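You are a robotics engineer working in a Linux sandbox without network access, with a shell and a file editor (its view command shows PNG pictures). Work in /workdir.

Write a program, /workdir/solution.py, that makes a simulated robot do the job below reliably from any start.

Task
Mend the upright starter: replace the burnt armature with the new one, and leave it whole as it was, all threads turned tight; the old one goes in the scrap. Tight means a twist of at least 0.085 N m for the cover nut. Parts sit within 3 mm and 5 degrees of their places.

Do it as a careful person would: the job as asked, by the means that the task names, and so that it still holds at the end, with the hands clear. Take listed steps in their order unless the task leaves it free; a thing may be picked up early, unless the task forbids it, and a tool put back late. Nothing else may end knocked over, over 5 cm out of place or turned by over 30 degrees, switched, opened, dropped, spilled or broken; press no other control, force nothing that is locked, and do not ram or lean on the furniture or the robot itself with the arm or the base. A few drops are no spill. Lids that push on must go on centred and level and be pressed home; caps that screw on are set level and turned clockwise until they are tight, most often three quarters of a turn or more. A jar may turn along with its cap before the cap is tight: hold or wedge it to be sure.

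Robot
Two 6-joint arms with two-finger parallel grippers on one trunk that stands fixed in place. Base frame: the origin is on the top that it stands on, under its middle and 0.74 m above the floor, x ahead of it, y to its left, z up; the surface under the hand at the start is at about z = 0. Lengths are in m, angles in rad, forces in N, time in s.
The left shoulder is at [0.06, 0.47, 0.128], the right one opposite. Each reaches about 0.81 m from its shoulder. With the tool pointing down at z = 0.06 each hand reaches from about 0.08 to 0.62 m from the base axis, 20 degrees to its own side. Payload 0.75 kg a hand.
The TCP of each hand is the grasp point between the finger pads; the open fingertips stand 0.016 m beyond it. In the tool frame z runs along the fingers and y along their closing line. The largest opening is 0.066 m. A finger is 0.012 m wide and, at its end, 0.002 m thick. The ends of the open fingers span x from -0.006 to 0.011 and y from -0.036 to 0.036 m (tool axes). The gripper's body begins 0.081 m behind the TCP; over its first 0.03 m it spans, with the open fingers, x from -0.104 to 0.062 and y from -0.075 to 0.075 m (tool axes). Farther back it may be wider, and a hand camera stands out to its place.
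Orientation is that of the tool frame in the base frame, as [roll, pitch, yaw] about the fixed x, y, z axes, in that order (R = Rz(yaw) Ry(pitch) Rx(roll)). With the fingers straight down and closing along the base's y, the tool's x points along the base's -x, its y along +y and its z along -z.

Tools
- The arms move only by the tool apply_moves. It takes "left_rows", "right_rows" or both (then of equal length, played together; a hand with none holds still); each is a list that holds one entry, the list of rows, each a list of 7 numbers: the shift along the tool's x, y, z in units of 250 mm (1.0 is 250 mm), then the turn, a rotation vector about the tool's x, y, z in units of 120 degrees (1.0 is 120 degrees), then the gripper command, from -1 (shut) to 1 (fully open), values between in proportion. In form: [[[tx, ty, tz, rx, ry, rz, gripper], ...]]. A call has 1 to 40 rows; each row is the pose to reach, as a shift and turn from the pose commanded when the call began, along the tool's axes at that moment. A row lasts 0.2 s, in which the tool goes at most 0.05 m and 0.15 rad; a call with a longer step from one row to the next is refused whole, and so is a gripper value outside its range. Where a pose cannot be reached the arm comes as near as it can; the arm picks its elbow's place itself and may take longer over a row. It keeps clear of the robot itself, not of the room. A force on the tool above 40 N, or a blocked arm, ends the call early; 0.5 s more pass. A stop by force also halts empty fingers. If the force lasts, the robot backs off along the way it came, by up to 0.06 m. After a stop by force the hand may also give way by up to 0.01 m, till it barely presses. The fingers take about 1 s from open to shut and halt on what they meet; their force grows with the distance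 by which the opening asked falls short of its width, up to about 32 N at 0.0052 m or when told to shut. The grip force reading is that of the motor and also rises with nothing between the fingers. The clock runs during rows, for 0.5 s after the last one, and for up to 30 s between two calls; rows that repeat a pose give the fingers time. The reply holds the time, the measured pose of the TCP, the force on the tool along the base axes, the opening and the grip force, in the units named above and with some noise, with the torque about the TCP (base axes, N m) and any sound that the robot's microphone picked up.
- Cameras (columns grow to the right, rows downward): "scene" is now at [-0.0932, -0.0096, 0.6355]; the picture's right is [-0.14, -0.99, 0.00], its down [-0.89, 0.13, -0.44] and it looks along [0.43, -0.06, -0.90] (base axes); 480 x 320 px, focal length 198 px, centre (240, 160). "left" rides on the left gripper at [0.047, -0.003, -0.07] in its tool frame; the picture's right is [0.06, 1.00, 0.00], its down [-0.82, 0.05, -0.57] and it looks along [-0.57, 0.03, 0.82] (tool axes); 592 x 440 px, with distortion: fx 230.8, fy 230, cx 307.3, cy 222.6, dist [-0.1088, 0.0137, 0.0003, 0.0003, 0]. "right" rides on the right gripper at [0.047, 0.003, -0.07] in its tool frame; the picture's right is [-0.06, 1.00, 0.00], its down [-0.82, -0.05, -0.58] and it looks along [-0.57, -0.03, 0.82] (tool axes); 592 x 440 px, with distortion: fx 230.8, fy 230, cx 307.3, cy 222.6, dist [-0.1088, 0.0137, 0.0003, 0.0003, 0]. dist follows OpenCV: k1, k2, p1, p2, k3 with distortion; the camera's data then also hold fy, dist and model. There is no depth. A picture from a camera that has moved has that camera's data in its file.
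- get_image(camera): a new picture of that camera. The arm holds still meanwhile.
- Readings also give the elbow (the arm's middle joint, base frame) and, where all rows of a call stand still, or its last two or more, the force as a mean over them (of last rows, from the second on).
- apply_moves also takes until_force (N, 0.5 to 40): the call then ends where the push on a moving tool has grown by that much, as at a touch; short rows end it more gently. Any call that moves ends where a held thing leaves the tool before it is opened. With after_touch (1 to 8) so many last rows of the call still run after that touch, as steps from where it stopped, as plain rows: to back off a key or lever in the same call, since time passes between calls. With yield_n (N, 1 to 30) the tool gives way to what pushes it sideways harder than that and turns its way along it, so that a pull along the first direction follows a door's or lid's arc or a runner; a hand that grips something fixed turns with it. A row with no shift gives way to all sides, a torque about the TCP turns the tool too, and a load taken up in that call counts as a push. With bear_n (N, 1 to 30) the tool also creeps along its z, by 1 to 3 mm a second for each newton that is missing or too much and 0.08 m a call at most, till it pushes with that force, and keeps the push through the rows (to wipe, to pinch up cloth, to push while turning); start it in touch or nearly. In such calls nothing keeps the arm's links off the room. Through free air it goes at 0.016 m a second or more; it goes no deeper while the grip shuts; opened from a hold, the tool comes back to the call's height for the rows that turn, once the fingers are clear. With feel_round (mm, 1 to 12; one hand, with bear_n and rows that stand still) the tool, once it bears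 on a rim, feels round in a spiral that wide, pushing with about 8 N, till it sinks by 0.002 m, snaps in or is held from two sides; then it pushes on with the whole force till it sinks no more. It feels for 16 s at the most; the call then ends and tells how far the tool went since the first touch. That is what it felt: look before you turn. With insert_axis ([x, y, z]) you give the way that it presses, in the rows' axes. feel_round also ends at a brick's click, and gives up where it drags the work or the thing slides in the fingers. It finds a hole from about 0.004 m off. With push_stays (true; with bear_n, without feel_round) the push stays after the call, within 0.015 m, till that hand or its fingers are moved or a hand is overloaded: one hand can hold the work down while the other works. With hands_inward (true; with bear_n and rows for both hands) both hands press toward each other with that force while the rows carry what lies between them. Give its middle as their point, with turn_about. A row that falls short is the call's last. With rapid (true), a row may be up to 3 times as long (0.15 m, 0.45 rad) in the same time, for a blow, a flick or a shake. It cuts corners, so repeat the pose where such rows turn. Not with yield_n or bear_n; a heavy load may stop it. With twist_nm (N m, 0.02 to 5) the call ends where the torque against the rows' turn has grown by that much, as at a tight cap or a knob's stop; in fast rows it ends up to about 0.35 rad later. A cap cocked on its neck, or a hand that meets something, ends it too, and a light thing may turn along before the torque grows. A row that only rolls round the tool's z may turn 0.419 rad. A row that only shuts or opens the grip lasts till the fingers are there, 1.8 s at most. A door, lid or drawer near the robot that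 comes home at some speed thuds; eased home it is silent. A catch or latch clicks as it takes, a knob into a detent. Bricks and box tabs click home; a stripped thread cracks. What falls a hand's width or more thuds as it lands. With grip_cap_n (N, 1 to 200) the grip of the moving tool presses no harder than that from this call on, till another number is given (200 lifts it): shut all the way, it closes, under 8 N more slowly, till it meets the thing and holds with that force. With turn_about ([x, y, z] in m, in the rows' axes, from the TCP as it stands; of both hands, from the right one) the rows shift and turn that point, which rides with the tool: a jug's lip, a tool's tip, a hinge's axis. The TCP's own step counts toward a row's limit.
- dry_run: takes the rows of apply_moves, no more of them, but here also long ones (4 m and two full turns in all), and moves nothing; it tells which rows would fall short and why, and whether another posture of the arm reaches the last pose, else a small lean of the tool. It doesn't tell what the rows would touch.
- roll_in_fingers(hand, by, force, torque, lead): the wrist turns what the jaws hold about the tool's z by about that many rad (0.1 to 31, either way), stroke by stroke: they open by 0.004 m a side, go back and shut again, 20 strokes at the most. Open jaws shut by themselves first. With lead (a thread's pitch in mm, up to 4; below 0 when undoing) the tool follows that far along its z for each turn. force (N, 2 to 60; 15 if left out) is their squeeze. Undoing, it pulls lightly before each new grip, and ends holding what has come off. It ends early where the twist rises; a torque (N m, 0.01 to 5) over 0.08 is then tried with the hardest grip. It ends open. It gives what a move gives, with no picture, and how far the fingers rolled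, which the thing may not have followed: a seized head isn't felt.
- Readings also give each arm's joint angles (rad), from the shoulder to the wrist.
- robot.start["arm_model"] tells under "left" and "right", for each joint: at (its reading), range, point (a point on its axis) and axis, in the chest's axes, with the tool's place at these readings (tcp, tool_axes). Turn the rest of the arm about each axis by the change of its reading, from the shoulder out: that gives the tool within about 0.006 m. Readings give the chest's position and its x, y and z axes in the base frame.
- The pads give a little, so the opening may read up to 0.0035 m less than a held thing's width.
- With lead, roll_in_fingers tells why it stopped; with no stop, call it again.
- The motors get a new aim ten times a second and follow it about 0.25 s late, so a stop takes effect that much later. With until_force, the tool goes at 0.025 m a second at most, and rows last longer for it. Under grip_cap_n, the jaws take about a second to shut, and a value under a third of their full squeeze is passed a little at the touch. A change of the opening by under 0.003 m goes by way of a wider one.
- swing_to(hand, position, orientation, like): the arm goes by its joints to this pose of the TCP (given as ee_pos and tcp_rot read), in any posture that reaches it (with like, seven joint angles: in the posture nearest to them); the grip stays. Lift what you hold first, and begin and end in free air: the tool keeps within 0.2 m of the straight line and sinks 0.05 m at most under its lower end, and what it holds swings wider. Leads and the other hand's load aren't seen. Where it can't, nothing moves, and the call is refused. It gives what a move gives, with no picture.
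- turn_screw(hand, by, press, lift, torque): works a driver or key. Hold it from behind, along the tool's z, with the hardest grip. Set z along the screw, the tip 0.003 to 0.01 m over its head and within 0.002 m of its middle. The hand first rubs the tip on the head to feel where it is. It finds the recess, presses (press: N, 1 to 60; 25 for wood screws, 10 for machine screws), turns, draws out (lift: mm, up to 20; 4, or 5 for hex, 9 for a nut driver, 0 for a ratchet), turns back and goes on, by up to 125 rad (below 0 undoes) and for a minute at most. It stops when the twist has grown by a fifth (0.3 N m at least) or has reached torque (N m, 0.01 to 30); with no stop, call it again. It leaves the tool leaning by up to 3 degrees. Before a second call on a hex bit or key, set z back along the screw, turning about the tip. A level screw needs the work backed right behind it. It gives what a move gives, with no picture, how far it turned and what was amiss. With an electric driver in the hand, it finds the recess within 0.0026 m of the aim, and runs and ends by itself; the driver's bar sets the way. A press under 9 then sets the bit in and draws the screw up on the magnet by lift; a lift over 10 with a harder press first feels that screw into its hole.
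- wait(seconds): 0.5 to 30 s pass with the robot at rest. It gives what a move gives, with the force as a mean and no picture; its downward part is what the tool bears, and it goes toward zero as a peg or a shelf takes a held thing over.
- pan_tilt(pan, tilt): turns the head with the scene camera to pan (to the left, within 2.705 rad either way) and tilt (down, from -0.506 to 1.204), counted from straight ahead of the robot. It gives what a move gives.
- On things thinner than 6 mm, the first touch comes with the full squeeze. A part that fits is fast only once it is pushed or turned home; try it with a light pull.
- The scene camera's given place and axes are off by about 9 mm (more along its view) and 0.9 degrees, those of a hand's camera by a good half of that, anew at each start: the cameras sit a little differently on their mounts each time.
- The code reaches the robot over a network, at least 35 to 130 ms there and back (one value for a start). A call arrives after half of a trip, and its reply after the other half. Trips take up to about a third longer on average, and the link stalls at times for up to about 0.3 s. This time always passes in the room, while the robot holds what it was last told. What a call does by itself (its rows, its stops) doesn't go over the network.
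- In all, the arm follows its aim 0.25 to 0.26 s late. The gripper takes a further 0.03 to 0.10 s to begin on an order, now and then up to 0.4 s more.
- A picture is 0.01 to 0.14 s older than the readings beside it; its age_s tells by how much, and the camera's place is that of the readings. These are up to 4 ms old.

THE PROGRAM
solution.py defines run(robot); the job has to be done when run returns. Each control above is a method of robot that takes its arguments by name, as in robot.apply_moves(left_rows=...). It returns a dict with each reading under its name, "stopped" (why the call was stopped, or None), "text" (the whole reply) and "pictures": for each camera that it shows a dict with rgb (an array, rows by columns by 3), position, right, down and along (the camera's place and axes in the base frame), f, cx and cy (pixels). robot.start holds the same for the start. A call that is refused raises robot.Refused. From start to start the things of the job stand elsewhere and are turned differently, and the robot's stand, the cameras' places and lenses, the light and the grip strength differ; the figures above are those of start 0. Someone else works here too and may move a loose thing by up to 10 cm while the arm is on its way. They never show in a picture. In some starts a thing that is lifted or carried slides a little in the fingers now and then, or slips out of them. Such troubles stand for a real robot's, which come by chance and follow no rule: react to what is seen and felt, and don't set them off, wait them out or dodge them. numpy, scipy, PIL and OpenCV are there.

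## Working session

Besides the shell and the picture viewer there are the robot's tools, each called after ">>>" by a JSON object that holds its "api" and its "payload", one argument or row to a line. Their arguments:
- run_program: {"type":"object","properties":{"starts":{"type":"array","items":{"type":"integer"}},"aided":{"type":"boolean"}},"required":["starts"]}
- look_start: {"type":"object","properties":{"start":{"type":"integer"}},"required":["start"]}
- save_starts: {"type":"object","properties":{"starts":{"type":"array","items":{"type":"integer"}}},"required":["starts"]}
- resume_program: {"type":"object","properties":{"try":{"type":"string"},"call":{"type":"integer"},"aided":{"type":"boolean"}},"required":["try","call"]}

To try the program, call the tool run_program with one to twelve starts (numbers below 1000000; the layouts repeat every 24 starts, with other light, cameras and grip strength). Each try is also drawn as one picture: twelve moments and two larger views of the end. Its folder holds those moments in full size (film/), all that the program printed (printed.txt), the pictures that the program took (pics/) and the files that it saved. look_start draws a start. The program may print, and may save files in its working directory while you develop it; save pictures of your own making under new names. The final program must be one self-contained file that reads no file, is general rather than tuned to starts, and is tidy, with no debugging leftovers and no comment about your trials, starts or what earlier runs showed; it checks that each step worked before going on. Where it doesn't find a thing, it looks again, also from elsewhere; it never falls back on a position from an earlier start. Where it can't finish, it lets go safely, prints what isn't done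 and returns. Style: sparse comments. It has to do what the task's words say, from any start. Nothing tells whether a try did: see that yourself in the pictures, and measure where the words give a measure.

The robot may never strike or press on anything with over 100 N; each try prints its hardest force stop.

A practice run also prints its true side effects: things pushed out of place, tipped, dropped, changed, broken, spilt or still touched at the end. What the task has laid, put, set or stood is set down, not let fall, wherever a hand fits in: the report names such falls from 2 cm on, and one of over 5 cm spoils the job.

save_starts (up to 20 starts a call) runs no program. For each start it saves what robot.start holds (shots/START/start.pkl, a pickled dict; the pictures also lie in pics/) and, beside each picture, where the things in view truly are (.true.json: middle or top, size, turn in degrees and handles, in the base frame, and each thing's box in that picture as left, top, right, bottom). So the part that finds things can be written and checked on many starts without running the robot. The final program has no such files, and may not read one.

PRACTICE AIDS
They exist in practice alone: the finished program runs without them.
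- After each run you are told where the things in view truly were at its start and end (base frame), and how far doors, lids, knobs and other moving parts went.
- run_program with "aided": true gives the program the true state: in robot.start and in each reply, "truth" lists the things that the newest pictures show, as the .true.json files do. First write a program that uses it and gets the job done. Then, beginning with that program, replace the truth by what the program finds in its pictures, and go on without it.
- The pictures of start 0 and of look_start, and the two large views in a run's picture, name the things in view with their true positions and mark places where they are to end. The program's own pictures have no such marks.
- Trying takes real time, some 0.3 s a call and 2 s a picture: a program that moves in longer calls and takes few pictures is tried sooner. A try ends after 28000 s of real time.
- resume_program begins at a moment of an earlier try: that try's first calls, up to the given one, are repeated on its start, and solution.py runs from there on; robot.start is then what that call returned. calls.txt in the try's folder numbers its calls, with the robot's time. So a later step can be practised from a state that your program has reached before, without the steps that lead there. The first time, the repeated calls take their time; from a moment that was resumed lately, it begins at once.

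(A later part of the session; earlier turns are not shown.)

>>> {"api": "run_program", "payload": {
  "starts": [30,42,43,45,46,44,47,28,32,35,37,41],
  "aided": true
}}

```text
start 30: the program ran to its end; ended at 1707 s after 873 calls; force stops 0; side effects: none; picture: runs/022_start30/film.png
truly, at the start (base frame, m): starter housing middle [0.348, 0.058, 0.079], turned -113.0 degrees; starter can middle [0.348, 0.058, 0.086], turned -113.0 degrees; new armature middle [0.436, -0.093, 0.018], turned 154.0 degrees; brush plate middle [0.348, 0.058, 0.118], turned -113.0 degrees; starter end cover middle [0.348, 0.058, 0.134], turned -113.0 degrees; cover nut middle [0.362, 0.09, 0.152], turned -113.0 degrees; cover nut middle [0.334, 0.026, 0.152], turned -113.0 degrees; scrap top [0.274, -0.356, 0.004], turned -120.0 degrees; armature block middle [0.238, -0.171, 0.02], turned -81.0 degrees; starter leaflet middle [0.56, -0.133, 0.133], turned -87.0 degrees; scrap tray middle [0.274, -0.356, 0.018], turned -120.0 degrees; steel plate middle [0.273, 0.385, 0.021], turned -94.0 degrees; pressure plate middle [0.413, 0.385, 0.032], turned -80.0 degrees
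truly, at the end (base frame, m): starter housing middle [0.347, 0.058, 0.079], turned -114.0 degrees; starter can middle [0.347, 0.058, 0.086], turned -114.0 degrees; brush plate middle [0.347, 0.058, 0.118], turned -114.0 degrees; starter end cover middle [0.348, 0.058, 0.134], turned -114.0 degrees; cover nut middle [0.361, 0.09, 0.152], turned 36.0 degrees; burnt armature middle [0.278, -0.353, 0.022], turned -42.0 degrees; scrap top [0.274, -0.356, 0.004], turned -120.0 degrees; steel plate middle [0.273, 0.385, 0.021], turned -94.0 degrees; pressure plate middle [0.413, 0.385, 0.032], turned -80.0 degrees; steel plate middle [0.273, 0.525, 0.021], turned -83.0 degrees; ribbed plate rest middle [0.343, 0.455, 0.01], turned -90.0 degrees; steel plate middle [0.413, 0.525, 0.021], turned -78.0 degrees; scrap tray middle [0.274, -0.356, 0.018], turned -120.0 degrees; clutch basket middle [0.278, 0.71, 0.048], turned -90.0 degrees
297 INJECT (5, 'in') 0.36 [255.18 131.84 59.14]
299 TROUBLE injected
352 TROUBLE the new armature doesn't sit in its place
562 INJECT (4, 'in') 0.62 [313.36 31.75 179.91]
563 TEXT heard: thud, thud
564 TROUBLE injected
DONE

start 42: the program ran to its end; ended at 1870 s after 725 calls; force stops 0; side effects: st burnt was dropped, not set down; picture: runs/022_start42/film.png
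truly, at the start (base frame, m): starter housing middle [0.376, 0.069, 0.079], turned -133.0 degrees; starter can middle [0.376, 0.069, 0.086], turned -133.0 degrees; new armature middle [0.214, -0.084, 0.018], turned 14.0 degrees; brush plate middle [0.376, 0.069, 0.118], turned -133.0 degrees; starter end cover middle [0.376, 0.069, 0.134], turned -133.0 degrees; cover nut middle [0.4, 0.095, 0.152], turned -133.0 degrees; cover nut middle [0.352, 0.044, 0.152], turned -133.0 degrees; scrap top [0.165, -0.272, 0.004], turned -105.0 degrees; armature block middle [0.33, -0.23, 0.02], turned -107.0 degrees; scrap tray middle [0.165, -0.272, 0.018], turned -105.0 degrees; steel plate middle [0.273, 0.335, 0.021], turned -94.0 degrees; pressure plate middle [0.413, 0.335, 0.032], turned -80.0 degrees; starter leaflet middle [0.608, 0.033, 0.133], turned -87.0 degrees; ribbed plate rest middle [0.343, 0.405, 0.01], turned -90.0 degrees
truly, at the end (base frame, m): starter housing middle [0.376, 0.069, 0.079], turned -133.0 degrees; starter can middle [0.381, 0.068, 0.088], turned -127.0 degrees; new armature middle [0.214, -0.084, 0.018], turned 14.0 degrees; brush plate middle [0.122, -0.06, 0.008], turned -180.0 degrees; starter end cover middle [0.223, 0.04, 0.017], turned -180.0 degrees; cover nut middle [0.44, 0.202, 0.007], turned 90.0 degrees; cover nut middle [0.283, -0.038, 0.007], turned 60.0 degrees; burnt armature middle [0.387, 0.067, 0.114], turned -129.0 degrees; scrap top [0.165, -0.272, 0.004], turned -105.0 degrees; steel plate middle [0.273, 0.475, 0.021], turned -83.0 degrees; steel plate middle [0.413, 0.475, 0.021], turned -78.0 degrees; ribbed plate rest middle [0.343, 0.405, 0.01], turned -90.0 degrees; steel plate middle [0.273, 0.335, 0.021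], turned -94.0 degrees; pressure plate middle [0.413, 0.335, 0.032], turned -80.0 degrees; clutch basket middle [0.278, 0.66, 0.048], turned -90.0 degrees; armature block middle [0.33, -0.23, 0.02], turned -107.0 degrees
252 INJECT (0, 'out') 0.18 [367.05 51.93 160.2]
254 TROUBLE injected
321 TROUBLE the burnt armature isn't found
389 TROUBLE the burnt armature isn't found
453 TROUBLE the burnt armature isn't found
523 TROUBLE the burnt armature isn't found
587 TROUBLE the burnt armature isn't found
655 TROUBLE the burnt armature isn't found
719 TROUBLE the burnt armature isn't found
FAILED the burnt armature isn't found

start 43: the program ran to its end; ended at 1198 s after 489 calls; force stops 0; side effects: none; picture: runs/022_start43/film.png
truly, at the start (base frame, m): starter housing middle [0.159, 0.103, 0.079], turned -118.0 degrees; starter can middle [0.159, 0.103, 0.086], turned -118.0 degrees; new armature middle [0.191, -0.07, 0.018], turned 173.0 degrees; brush plate middle [0.159, 0.103, 0.118], turned -118.0 degrees; starter end cover middle [0.159, 0.103, 0.134], turned -118.0 degrees; cover nut middle [0.175, 0.134, 0.152], turned -118.0 degrees; scrap top [0.262, -0.358, 0.004], turned -84.0 degrees; armature block middle [0.298, -0.149, 0.02], turned -88.0 degrees; starter leaflet middle [0.496, -0.076, 0.133], turned -102.0 degrees; steel plate middle [0.273, 0.385, 0.021], turned -94.0 degrees; pressure plate middle [0.413, 0.385, 0.032], turned -80.0 degrees; scrap tray middle [0.262, -0.358, 0.018], turned -84.0 degrees; ribbed plate rest middle [0.343, 0.455, 0.01], turned -90.0 degrees; steel plate middle [0.273, 0.525, 0.021], turned -83.0 degrees
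truly, at the end (base frame, m): starter housing middle [0.159, 0.103, 0.079], turned -118.0 degrees; starter can middle [0.05, 0.253, 0.028], turned 55.0 degrees; brush plate middle [0.159, 0.103, 0.115], turned -117.0 degrees; starter end cover middle [0.159, 0.103, 0.131], turned -117.0 degrees; cover nut middle [0.175, 0.134, 0.152], turned 114.0 degrees; cover nut middle [0.141, 0.09, 0.149], turned 123.0 degrees; burnt armature middle [0.27, -0.353, 0.022], turned -163.0 degrees; scrap top [0.263, -0.356, 0.004], turned -84.0 degrees; steel plate middle [0.273, 0.385, 0.021], turned -94.0 degrees; pressure plate middle [0.413, 0.385, 0.032], turned -80.0 degrees; steel plate middle [0.273, 0.525, 0.021], turned -83.0 degrees; ribbed plate rest middle [0.343, 0.455, 0.01], turned -90.0 degrees; steel plate middle [0.413, 0.525, 0.021], turned -78.0 degrees; scrap tray middle [0.263, -0.356, 0.018], turned -84.0 degrees; clutch basket middle [0.278, 0.71, 0.048], turned -90.0 degrees
238 INJECT (5, 'in') 0.69 [163.85 111.84 185.56]
239 TEXT heard: thud
240 TROUBLE injected
446 INJECT (4, 'in') 0.78 [144.94 92.5 194.9]
448 TROUBLE injected
458 TROUBLE no hand can move the cover nut
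463 TROUBLE no hand can move the cover nut
467 TROUBLE no hand can move the cover nut
471 TROUBLE no hand can move the cover nut
475 TROUBLE no hand can move the cover nut
479 TROUBLE no hand can move the cover nut
483 TROUBLE no hand can move the cover nut
FAILED no hand can move the cover nut

start 45: the program ran to its end; ended at 1691 s after 828 calls; force stops 0; side effects: none; picture: runs/022_start45/film.png
truly, at the start (base frame, m): starter housing middle [0.369, 0.105, 0.079], turned -134.0 degrees; starter can middle [0.369, 0.105, 0.086], turned -134.0 degrees; new armature middle [0.117, -0.125, 0.018], turned -137.0 degrees; brush plate middle [0.369, 0.105, 0.118], turned -134.0 degrees; starter end cover middle [0.369, 0.105, 0.134], turned -134.0 degrees; cover nut middle [0.393, 0.13, 0.152], turned -134.0 degrees; cover nut middle [0.344, 0.08, 0.152], turned -134.0 degrees; scrap top [0.299, -0.353, 0.004], turned -71.0 degrees; armature block middle [0.272, -0.114, 0.02], turned -96.0 degrees; scrap tray middle [0.299, -0.353, 0.018], turned -71.0 degrees; starter leaflet middle [0.599, 0.07, 0.133], turned -94.0 degrees; steel plate middle [0.273, 0.435, 0.021], turned -94.0 degrees; pressure plate middle [0.413, 0.435, 0.032], turned -80.0 degrees; ribbed plate rest middle [0.343, 0.505, 0.01], turned -90.0 degrees
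truly, at the end (base frame, m): starter housing middle [0.369, 0.105, 0.079], turned -134.0 degrees; starter can middle [0.369, 0.104, 0.086], turned -134.0 degrees; brush plate middle [0.369, 0.104, 0.118], turned -134.0 degrees; starter end cover middle [0.369, 0.104, 0.134], turned -134.0 degrees; cover nut middle [0.393, 0.13, 0.152], turned -11.0 degrees; cover nut middle [0.344, 0.08, 0.152], turned -9.0 degrees; burnt armature middle [0.309, -0.354, 0.022], turned -173.0 degrees; scrap top [0.3, -0.352, 0.004], turned -71.0 degrees; steel plate middle [0.273, 0.435, 0.021], turned -94.0 degrees; pressure plate middle [0.413, 0.435, 0.032], turned -80.0 degrees; ribbed plate rest middle [0.343, 0.506, 0.01], turned -90.0 degrees; scrap tray middle [0.3, -0.352, 0.018], turned -71.0 degrees; steel plate middle [0.273, 0.575, 0.021], turned -83.0 degrees; steel plate middle [0.413, 0.575, 0.021], turned -78.0 degrees
291 INJECT (5, 'in') 0.65 [239.44 7.41 272.94]
292 TEXT heard: thud
293 TROUBLE injected
582 INJECT (4, 'in') 0.6 [407.11 170.86 159.86]
583 TEXT heard: thud
584 TROUBLE injected
DONE

start 46: the program ran to its end; ended at 2136 s after 866 calls; force stops 0; side effects: none; picture: runs/022_start46/film.png
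truly, at the start (base frame, m): starter housing middle [0.194, 0.12, 0.079], turned -158.0 degrees; starter can middle [0.194, 0.12, 0.086], turned -158.0 degrees; new armature middle [0.344, -0.028, 0.018], turned -167.0 degrees; brush plate middle [0.194, 0.12, 0.118], turned -158.0 degrees; starter end cover middle [0.194, 0.12, 0.134], turned -158.0 degrees; cover nut middle [0.227, 0.133, 0.152], turned -158.0 degrees; cover nut middle [0.162, 0.107, 0.152], turned -158.0 degrees; scrap top [0.279, -0.325, 0.004], turned -94.0 degrees; armature block middle [0.237, -0.077, 0.02], turned -62.0 degrees; starter leaflet middle [0.534, 0.024, 0.133], turned -88.0 degrees; scrap tray middle [0.279, -0.325, 0.018], turned -94.0 degrees; pressure plate middle [0.363, 0.435, 0.032], turned -80.0 degrees; steel plate middle [0.223, 0.435, 0.021], turned -94.0 degrees
truly, at the end (base frame, m): starter housing middle [0.194, 0.12, 0.079], turned -158.0 degrees; starter can middle [0.194, 0.121, 0.086], turned -158.0 degrees; new armature middle [0.194, 0.12, 0.085], turned -99.0 degrees; brush plate middle [0.194, 0.119, 0.118], turned -158.0 degrees; starter end cover middle [0.137, 0.223, 0.017], turned -157.0 degrees; cover nut middle [0.357, 0.116, 0.007], turned 118.0 degrees; burnt armature middle [0.285, -0.326, 0.022], turned 164.0 degrees; scrap top [0.279, -0.325, 0.004], turned -94.0 degrees; pressure plate middle [0.363, 0.435, 0.032], turned -80.0 degrees; steel plate middle [0.223, 0.435, 0.021], turned -94.0 degrees; ribbed plate rest middle [0.293, 0.505, 0.01], turned -90.0 degrees; steel plate middle [0.363, 0.575, 0.021], turned -78.0 degrees; scrap tray middle [0.279, -0.325, 0.018], turned -94.0 degrees; steel plate middle [0.223, 0.575, 0.021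], turned -83.0 degrees
190 INJECT (2, 'out') 0.69 [151.59 211.25 91.36]
192 TROUBLE injected
250 TROUBLE the end cover isn't found
433 TROUBLE the end cover isn't found
496 TROUBLE the end cover isn't found
553 TROUBLE the end cover isn't found
616 TROUBLE the end cover isn't found
675 TROUBLE the end cover isn't found
740 TROUBLE the end cover isn't found
801 TROUBLE the end cover isn't found
860 TROUBLE the end cover isn't found
FAILED the end cover isn't found

start 44: the program ran to its end; ended at 1476 s after 754 calls; force stops 0; side effects: none; picture: runs/022_start44/film.png
truly, at the start (base frame, m): starter housing middle [0.266, 0.113, 0.079], turned -169.0 degrees; starter can middle [0.266, 0.113, 0.086], turned -169.0 degrees; new armature middle [0.311, -0.093, 0.018], turned -28.0 degrees; brush plate middle [0.266, 0.113, 0.118], turned -169.0 degrees; starter end cover middle [0.266, 0.113, 0.134], turned -169.0 degrees; cover nut middle [0.301, 0.12, 0.152], turned -169.0 degrees; cover nut middle [0.232, 0.106, 0.152], turned -169.0 degrees; scrap top [0.287, -0.336, 0.004], turned -87.0 degrees; armature block middle [0.231, -0.093, 0.02], turned -124.0 degrees; starter leaflet middle [0.551, 0.038, 0.133], turned -99.0 degrees; scrap tray middle [0.287, -0.336, 0.018], turned -87.0 degrees; pressure plate middle [0.363, 0.435, 0.032], turned -80.0 degrees; steel plate middle [0.223, 0.435, 0.021], turned -94.0 degrees; ribbed plate rest middle [0.293, 0.505, 0.01], turned -90.0 degrees
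truly, at the end (base frame, m): starter housing middle [0.266, 0.113, 0.079], turned -169.0 degrees; starter can middle [0.267, 0.111, 0.086], turned -169.0 degrees; brush plate middle [0.267, 0.112, 0.118], turned -169.0 degrees; starter end cover middle [0.266, 0.112, 0.134], turned -169.0 degrees; cover nut middle [0.301, 0.12, 0.152], turned -13.0 degrees; cover nut middle [0.232, 0.106, 0.152], turned 1.0 degrees; burnt armature middle [0.294, -0.336, 0.022], turned -8.0 degrees; scrap top [0.287, -0.336, 0.004], turned -87.0 degrees; pressure plate middle [0.363, 0.435, 0.032], turned -80.0 degrees; steel plate middle [0.223, 0.435, 0.021], turned -94.0 degrees; ribbed plate rest middle [0.293, 0.505, 0.01], turned -90.0 degrees; steel plate middle [0.363, 0.575, 0.021], turned -78.0 degrees; scrap tray middle [0.287, -0.336, 0.018], turned -87.0 degrees; steel plate middle [0.223, 0.575, 0.021], turned -83.0 degrees
206 INJECT (1, 'out') 0.42 [262.36 139.02 190.05]
207 TEXT heard: thud
208 TROUBLE injected
517 INJECT (4, 'in') 0.65 [199.93 105.95 155.28]
518 TEXT heard: thud
519 TROUBLE injected
DONE

start 47: the program ran to its end; ended at 1323 s after 676 calls; force stops 0; side effects: none; picture: runs/022_start47/film.png
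truly, at the start (base frame, m): starter housing middle [0.269, 0.114, 0.079], turned -108.0 degrees; starter can middle [0.269, 0.114, 0.086], turned -108.0 degrees; new armature middle [0.118, -0.044, 0.018], turned 53.0 degrees; brush plate middle [0.269, 0.114, 0.118], turned -108.0 degrees; starter end cover middle [0.269, 0.114, 0.134], turned -108.0 degrees; cover nut middle [0.28, 0.148, 0.152], turned -108.0 degrees; cover nut middle [0.258, 0.081, 0.152], turned -108.0 degrees; scrap top [0.36, -0.294, 0.004], turned -86.0 degrees; armature block middle [0.33, -0.064, 0.02], turned -93.0 degrees; steel plate middle [0.273, 0.385, 0.021], turned -94.0 degrees; starter leaflet middle [0.562, 0.083, 0.133], turned -89.0 degrees; pressure plate middle [0.413, 0.385, 0.032], turned -80.0 degrees; scrap tray middle [0.36, -0.294, 0.018], turned -86.0 degrees; ribbed plate rest middle [0.343, 0.455, 0.01], turned -90.0 degrees; steel plate middle [0.273, 0.525, 0.021], turned -83.0 degrees; steel plate middle [0.413, 0.525, 0.021], turned -78.0 degrees
truly, at the end (base frame, m): starter housing middle [0.269, 0.114, 0.079], turned -108.0 degrees; starter can middle [0.269, 0.115, 0.086], turned -108.0 degrees; brush plate middle [0.269, 0.115, 0.118], turned -108.0 degrees; starter end cover middle [0.269, 0.114, 0.134], turned -108.0 degrees; cover nut middle [0.28, 0.148, 0.152], turned -127.0 degrees; cover nut middle [0.258, 0.081, 0.152], turned 61.0 degrees; burnt armature middle [0.363, -0.292, 0.022], turned -163.0 degrees; scrap top [0.36, -0.294, 0.004], turned -86.0 degrees; steel plate middle [0.273, 0.385, 0.021], turned -94.0 degrees; pressure plate middle [0.413, 0.385, 0.032], turned -80.0 degrees; steel plate middle [0.273, 0.525, 0.021],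 turned -83.0 degrees; ribbed plate rest middle [0.343, 0.455, 0.01], turned -90.0 degrees; steel plate middle [0.413, 0.525, 0.021], turned -78.0 degrees; scrap tray middle [0.36, -0.294, 0.018], turned -86.0 degrees; clutch basket middle [0.278, 0.71, 0.048], turned -90.0 degrees
203 INJECT (0, 'out') 0.39 [325. -71.98 158.83]
204 TEXT heard: thud, thud
205 TROUBLE injected
444 INJECT (4, 'in') 0.59 [297.88 197.7 126.77]
445 TEXT heard: thud
446 TROUBLE injected
DONE

start 28: the program ran to its end; ended at 1394 s after 602 calls; force stops 0; side effects: none; picture: runs/022_start28/film.png
truly, at the start (base frame, m): starter housing middle [0.331, -0.016, 0.079], turned -89.0 degrees; starter can middle [0.331, -0.016, 0.086], turned -89.0 degrees; new armature middle [0.212, -0.016, 0.018], turned 159.0 degrees; brush plate middle [0.331, -0.016, 0.118], turned -89.0 degrees; starter end cover middle [0.331, -0.016, 0.134], turned -89.0 degrees; cover nut middle [0.331, 0.019, 0.152], turned -89.0 degrees; cover nut middle [0.332, -0.051, 0.152], turned -89.0 degrees; scrap top [0.372, -0.352, 0.004], turned -73.0 degrees; armature block middle [0.184, -0.183, 0.02], turned -79.0 degrees; scrap tray middle [0.372, -0.352, 0.018], turned -73.0 degrees; starter leaflet middle [0.621, 0.0, 0.133], turned -89.0 degrees; steel plate middle [0.273, 0.385, 0.021], turned -94.0 degrees; pressure plate middle [0.413, 0.385, 0.032], turned -80.0 degrees
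truly, at the end (base frame, m): starter housing middle [0.331, -0.016, 0.079], turned -89.0 degrees; starter can middle [0.331, -0.016, 0.086], turned -89.0 degrees; brush plate middle [0.331, -0.016, 0.118], turned -89.0 degrees; starter end cover middle [0.332, -0.015, 0.134], turned -90.0 degrees; cover nut middle [0.331, 0.019, 0.152], turned 152.0 degrees; cover nut middle [0.362, -0.081, 0.019], turned 120.0 degrees; burnt armature middle [0.374, -0.347, 0.022], turned 6.0 degrees; scrap top [0.373, -0.352, 0.004], turned -73.0 degrees; steel plate middle [0.273, 0.385, 0.021], turned -94.0 degrees; pressure plate middle [0.413, 0.385, 0.032], turned -80.0 degrees; steel plate middle [0.273, 0.525, 0.021], turned -83.0 degrees; ribbed plate rest middle [0.343, 0.455, 0.01], turned -90.0 degrees; steel plate middle [0.413, 0.525, 0.021], turned -78.0 degrees; scrap tray middle [0.373, -0.352, 0.018], turned -73.0 degrees; clutch basket middle [0.278, 0.71, 0.048], turned -90.0 degrees
299 INJECT (5, 'in') 0.63 [294.03 32.57 208.74]
300 TEXT heard: thud
301 TROUBLE injected
561 INJECT (4, 'in') 0.5 [367.57 -79.79 154.44]
562 TEXT heard: thud
563 TROUBLE injected
572 TROUBLE no hand can move the cover nut
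576 TROUBLE no hand can move the cover nut
580 TROUBLE no hand can move the cover nut
584 TROUBLE no hand can move the cover nut
588 TROUBLE no hand can move the cover nut
592 TROUBLE no hand can move the cover nut
596 TROUBLE no hand can move the cover nut
FAILED no hand can move the cover nut

start 32: the program ran to its end; ended at 1505 s after 718 calls; force stops 0; side effects: none; picture: runs/022_start32/film.png
truly, at the start (base frame, m): starter housing middle [0.218, 0.111, 0.079], turned -132.0 degrees; starter can middle [0.218, 0.111, 0.086], turned -132.0 degrees; new armature middle [0.222, -0.056, 0.018], turned 88.0 degrees; brush plate middle [0.218, 0.111, 0.118], turned -132.0 degrees; starter end cover middle [0.218, 0.111, 0.134], turned -132.0 degrees; cover nut middle [0.242, 0.137, 0.152], turned -132.0 degrees; cover nut middle [0.195, 0.085, 0.152], turned -132.0 degrees; scrap top [0.296, -0.318, 0.004], turned -112.0 degrees; armature block middle [0.38, -0.095, 0.02], turned -102.0 degrees; steel plate middle [0.273, 0.385, 0.021], turned -94.0 degrees; pressure plate middle [0.413, 0.385, 0.032], turned -80.0 degrees; scrap tray middle [0.296, -0.318, 0.018], turned -112.0 degrees; starter leaflet middle [0.602, -0.006, 0.133], turned -100.0 degrees; ribbed plate rest middle [0.343, 0.455, 0.01], turned -90.0 degrees; steel plate middle [0.273, 0.525, 0.021], turned -83.0 degrees; steel plate middle [0.413, 0.525, 0.021], turned -78.0 degrees
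truly, at the end (base frame, m): starter housing middle [0.218, 0.111, 0.079], turned -133.0 degrees; starter can middle [0.218, 0.111, 0.086], turned -133.0 degrees; brush plate middle [0.218, 0.111, 0.118], turned -133.0 degrees; starter end cover middle [0.218, 0.111, 0.134], turned -133.0 degrees; cover nut middle [0.242, 0.137, 0.152], turned 139.0 degrees; cover nut middle [0.194, 0.085, 0.152], turned -99.0 degrees; burnt armature middle [0.286, -0.323, 0.022], turned -34.0 degrees; scrap top [0.295, -0.318, 0.004], turned -112.0 degrees; steel plate middle [0.273, 0.385, 0.021], turned -94.0 degrees; pressure plate middle [0.413, 0.385, 0.032], turned -80.0 degrees; steel plate middle [0.273, 0.525, 0.021], turned -83.0 degrees; ribbed plate rest middle [0.343, 0.455, 0.01], turned -90.0 degrees; steel plate middle [0.413, 0.525, 0.021], turned -78.0 degrees; scrap tray middle [0.295, -0.318, 0.018], turned -112.0 degrees; clutch basket middle [0.278, 0.71, 0.048], turned -90.0 degrees
221 INJECT (0, 'out') 0.45 [294.46 -77.8 150.83]
222 TEXT heard: thud
223 TROUBLE injected
303 TROUBLE the new armature doesn't sit in its place
501 INJECT (4, 'in') 0.55 [148.08 47.86 112.51]
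502 TEXT heard: thud
503 TROUBLE injected
515 TROUBLE no hand can move the cover nut
522 TROUBLE no hand can move the cover nut
528 TROUBLE no hand can move the cover nut
535 TROUBLE no hand can move the cover nut
DONE

start 35: the program ran to its end; ended at 2022 s after 1027 calls; force stops 0; side effects: none; picture: runs/022_start35/film.png
truly, at the start (base frame, m): starter housing middle [0.319, 0.059, 0.079], turned -91.0 degrees; starter can middle [0.319, 0.059, 0.086], turned -91.0 degrees; new armature middle [0.149, -0.003, 0.018], turned -76.0 degrees; brush plate middle [0.319, 0.059, 0.118], turned -91.0 degrees; starter end cover middle [0.319, 0.059, 0.134], turned -91.0 degrees; cover nut middle [0.32, 0.094, 0.152], turned -91.0 degrees; cover nut middle [0.319, 0.024, 0.152], turned -91.0 degrees; scrap top [0.143, -0.264, 0.004], turned -83.0 degrees; armature block middle [0.304, -0.189, 0.02], turned -104.0 degrees; starter leaflet middle [0.556, 0.088, 0.133], turned -89.0 degrees; scrap tray middle [0.143, -0.264, 0.018], turned -83.0 degrees; steel plate middle [0.273, 0.385, 0.021], turned -94.0 degrees; pressure plate middle [0.413, 0.385, 0.032], turned -80.0 degrees
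truly, at the end (base frame, m): 
349 INJECT (1, 'in') 0.59 [251.88 -2.81 155.52]
350 TEXT heard: thud
351 TROUBLE injected
503 TROUBLE the brush plate doesn't go home
651 TROUBLE the brush plate doesn't go home
739 TROUBLE the fingers don't get round the brush plate
789 TROUBLE the fingers don't get round the brush plate
871 TROUBLE the fingers don't get round the brush plate
958 TROUBLE the brush plate isn't found
1021 TROUBLE the fingers don't get round the brush plate
FAILED the fingers don't get round the brush plate

start 37: the program ran to its end; ended at 1364 s after 689 calls; force stops 0; side effects: none; picture: runs/022_start37/film.png
truly, at the start (base frame, m): starter housing middle [0.344, 0.095, 0.079], turned -85.0 degrees; starter can middle [0.344, 0.095, 0.086], turned -85.0 degrees; new armature middle [0.361, -0.039, 0.018], turned 165.0 degrees; brush plate middle [0.344, 0.095, 0.118], turned -85.0 degrees; starter end cover middle [0.344, 0.095, 0.134], turned -85.0 degrees; cover nut middle [0.341, 0.13, 0.152], turned -85.0 degrees; cover nut middle [0.347, 0.06, 0.152], turned -85.0 degrees; scrap top [0.302, -0.337, 0.004], turned -79.0 degrees; armature block middle [0.321, -0.156, 0.02], turned -113.0 degrees; scrap tray middle [0.302, -0.337, 0.018], turned -79.0 degrees; starter leaflet middle [0.577, 0.051, 0.133], turned -99.0 degrees; steel plate middle [0.273, 0.385, 0.021], turned -94.0 degrees; pressure plate middle [0.413, 0.385, 0.032], turned -80.0 degrees
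truly, at the end (base frame, m): starter housing middle [0.343, 0.094, 0.079], turned -84.0 degrees; starter can middle [0.343, 0.094, 0.086], turned -85.0 degrees; brush plate middle [0.343, 0.094, 0.118], turned -85.0 degrees; starter end cover middle [0.343, 0.095, 0.134], turned -85.0 degrees; cover nut middle [0.34, 0.129, 0.152], turned 140.0 degrees; cover nut middle [0.347, 0.059, 0.152], turned 130.0 degrees; burnt armature middle [0.304, -0.33, 0.022], turned 179.0 degrees; scrap top [0.303, -0.334, 0.004], turned -79.0 degrees; steel plate middle [0.273, 0.385, 0.021], turned -94.0 degrees; pressure plate middle [0.413, 0.385, 0.032], turned -80.0 degrees; steel plate middle [0.273, 0.525, 0.021], turned -83.0 degrees; ribbed plate rest middle [0.343, 0.455, 0.01], turned -90.0 degrees; steel plate middle [0.413, 0.525, 0.021], turned -78.0 degrees; scrap tray middle [0.303, -0.334, 0.018], turned -79.0 degrees; clutch basket middle [0.278, 0.71, 0.048], turned -90.0 degrees
263 INJECT (5, 'in') 0.63 [324.19 47.7 201.93]
264 TEXT heard: thud
265 TROUBLE injected
512 INJECT (4, 'in') 0.51 [262.95 125.01 106.74]
513 TEXT heard: thud
514 TROUBLE injected
DONE

start 41: the program ran to its end; ended at 1599 s after 629 calls; force stops 0; side effects: none; picture: runs/022_start41/film.png
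truly, at the start (base frame, m): starter housing middle [0.301, 0.003, 0.079], turned -115.0 degrees; starter can middle [0.301, 0.003, 0.086], turned -115.0 degrees; new armature middle [0.396, -0.157, 0.018], turned 149.0 degrees; brush plate middle [0.301, 0.003, 0.118], turned -115.0 degrees; starter end cover middle [0.301, 0.003, 0.134], turned -115.0 degrees; cover nut middle [0.316, 0.035, 0.152], turned -115.0 degrees; cover nut middle [0.286, -0.029, 0.152], turned -115.0 degrees; scrap top [0.386, -0.37, 0.004], turned -94.0 degrees; scrap tray middle [0.386, -0.37, 0.018], turned -94.0 degrees; armature block middle [0.285, -0.175, 0.02], turned -108.0 degrees; starter leaflet middle [0.556, -0.012, 0.133], turned -99.0 degrees; steel plate middle [0.273, 0.385, 0.021], turned -94.0 degrees; pressure plate middle [0.413, 0.385, 0.032], turned -80.0 degrees
truly, at the end (base frame, m): starter housing middle [0.301, 0.003, 0.079], turned -115.0 degrees; starter can middle [0.301, 0.003, 0.086], turned -115.0 degrees; brush plate middle [0.301, 0.003, 0.118], turned -115.0 degrees; starter end cover middle [0.301, 0.003, 0.134], turned -115.0 degrees; cover nut middle [0.286, 0.072, 0.019], turned 63.0 degrees; cover nut middle [0.286, -0.029, 0.152], turned 75.0 degrees; burnt armature middle [0.39, -0.362, 0.022], turned -3.0 degrees; scrap top [0.386, -0.37, 0.004], turned -94.0 degrees; steel plate middle [0.273, 0.385, 0.021], turned -94.0 degrees; pressure plate middle [0.413, 0.385, 0.032], turned -80.0 degrees; steel plate middle [0.273, 0.525, 0.021], turned -83.0 degrees; ribbed plate rest middle [0.343, 0.455, 0.01], turned -90.0 degrees; steel plate middle [0.413, 0.525, 0.021], turned -78.0 degrees; scrap tray middle [0.386, -0.37, 0.018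], turned -94.0 degrees; clutch basket middle [0.278, 0.71, 0.048], turned -90.0 degrees; armature block middle [0.285, -0.175, 0.02], turned -108.0 degrees
222 INJECT (0, 'out') 0.17 [321.28 -36.97 133.64]
223 TEXT heard: thud
224 TROUBLE injected
267 TROUBLE no hand can move the burnt armature
272 TROUBLE no hand can move the burnt armature
276 TROUBLE no hand can move the burnt armature
280 TROUBLE no hand can move the burnt armature
541 INJECT (4, 'in') 0.71 [284.26 71.46 244.5]
542 TEXT heard: thud
543 TROUBLE injected
598 TROUBLE the cover nut isn't found
603 TROUBLE no hand can move the cover nut
607 TROUBLE no hand can move the cover nut
611 TROUBLE no hand can move the cover nut
615 TROUBLE no hand can move the cover nut
619 TROUBLE no hand can move the cover nut
623 TROUBLE no hand can move the cover nut
FAILED no hand can move the cover nut
```

```bash
cd /workdir; ls; ls src runs | head -120; wc -l src/*.py
```

```text
__pycache__
pics
runs
shots
solution.py
src
start0
tmp
tools
runs:
003_start0
004_start0
005_start1
005_start19
005_start3
005_start6
006_start0
007_start0
008_start0
009_start0
010_start0
011_start0
012_start0
012_start14
012_start15
012_start2
013_start0
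013_start14
013_start2
014_start0
015_start0
016_start0
017_start0
018_start0
018_start14
018_start15
018_start2
018_start5
018_start9
019_start0
019_start15
019_start9
020_start1
020_start10
020_start11
020_start12
020_start13
020_start16
020_start17
020_start3
020_start4
020_start6
020_start7
020_start8
021_start0
021_start10
021_start16
021_start18
021_start19
021_start2
021_start20
021_start21
021_start22
021_start23
021_start5
021_start6
022_start28
022_start30
022_start32
022_start35
022_start37
022_start41
022_start42
022_start43
022_start44
022_start45
022_start46
022_start47

src:
a_base.py
b_shape.py
c_view.py
d_arm.py
dev.py
e10.py
e11.py
e7.py
e8.py
e9.py
e_room.py
f_job.py
g_job.py
ids.py
inj.py
mk.sh
mkfinal.py
moved.py
old
p1.py
p2.py
st.py
state.py
t12.py
t13.py
t14.py
t15.py
t16.py
t17.py
t18.py
t19.py
t20.py
t21.py
t22.py
t23.py
t24.py
t25.py
t26.py
t27.py
t28.py
t29.py
t30.py
t31.py
t32.py
t33.py
t4.py
t7.py
t9.py
tl.py
   108 src/a_base.py
   256 src/b_shape.py
   224 src/c_view.py
   293 src/d_arm.py
    68 src/dev.py
    20 src/e10.py
    24 src/e11.py
    25 src/e7.py
     9 src/e8.py
    29 src/e9.py
   130 src/e_room.py
   227 src/f_job.py
   537 src/g_job.py
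     1 src/ids.py
    32 src/inj.py
     7 src/mkfinal.py
    12 src/moved.py
     4 src/p1.py
     3 src/p2.py
     4 src/st.py
     1 src/state.py
    18 src/t12.py
    42 src/t13.py
    17 src/t14.py
     5 src/t15.py
     7 src/t16.py
    12 src/t17.py
     7 src/t18.py
     4 src/t19.py
     7 src/t20.py
     6 src/t21.py
    16 src/t22.py
    10 src/t23.py
    14 src/t24.py
    19 src/t25.py
    21 src/t26.py
    12 src/t27.py
    17 src/t28.py
    16 src/t29.py
    13 src/t30.py
    14 src/t31.py
    34 src/t32.py
     4 src/t33.py
    22 src/t4.py
    17 src/t7.py
    29 src/t9.py
    32 src/tl.py
    25 src/util.py
  2454 total
```

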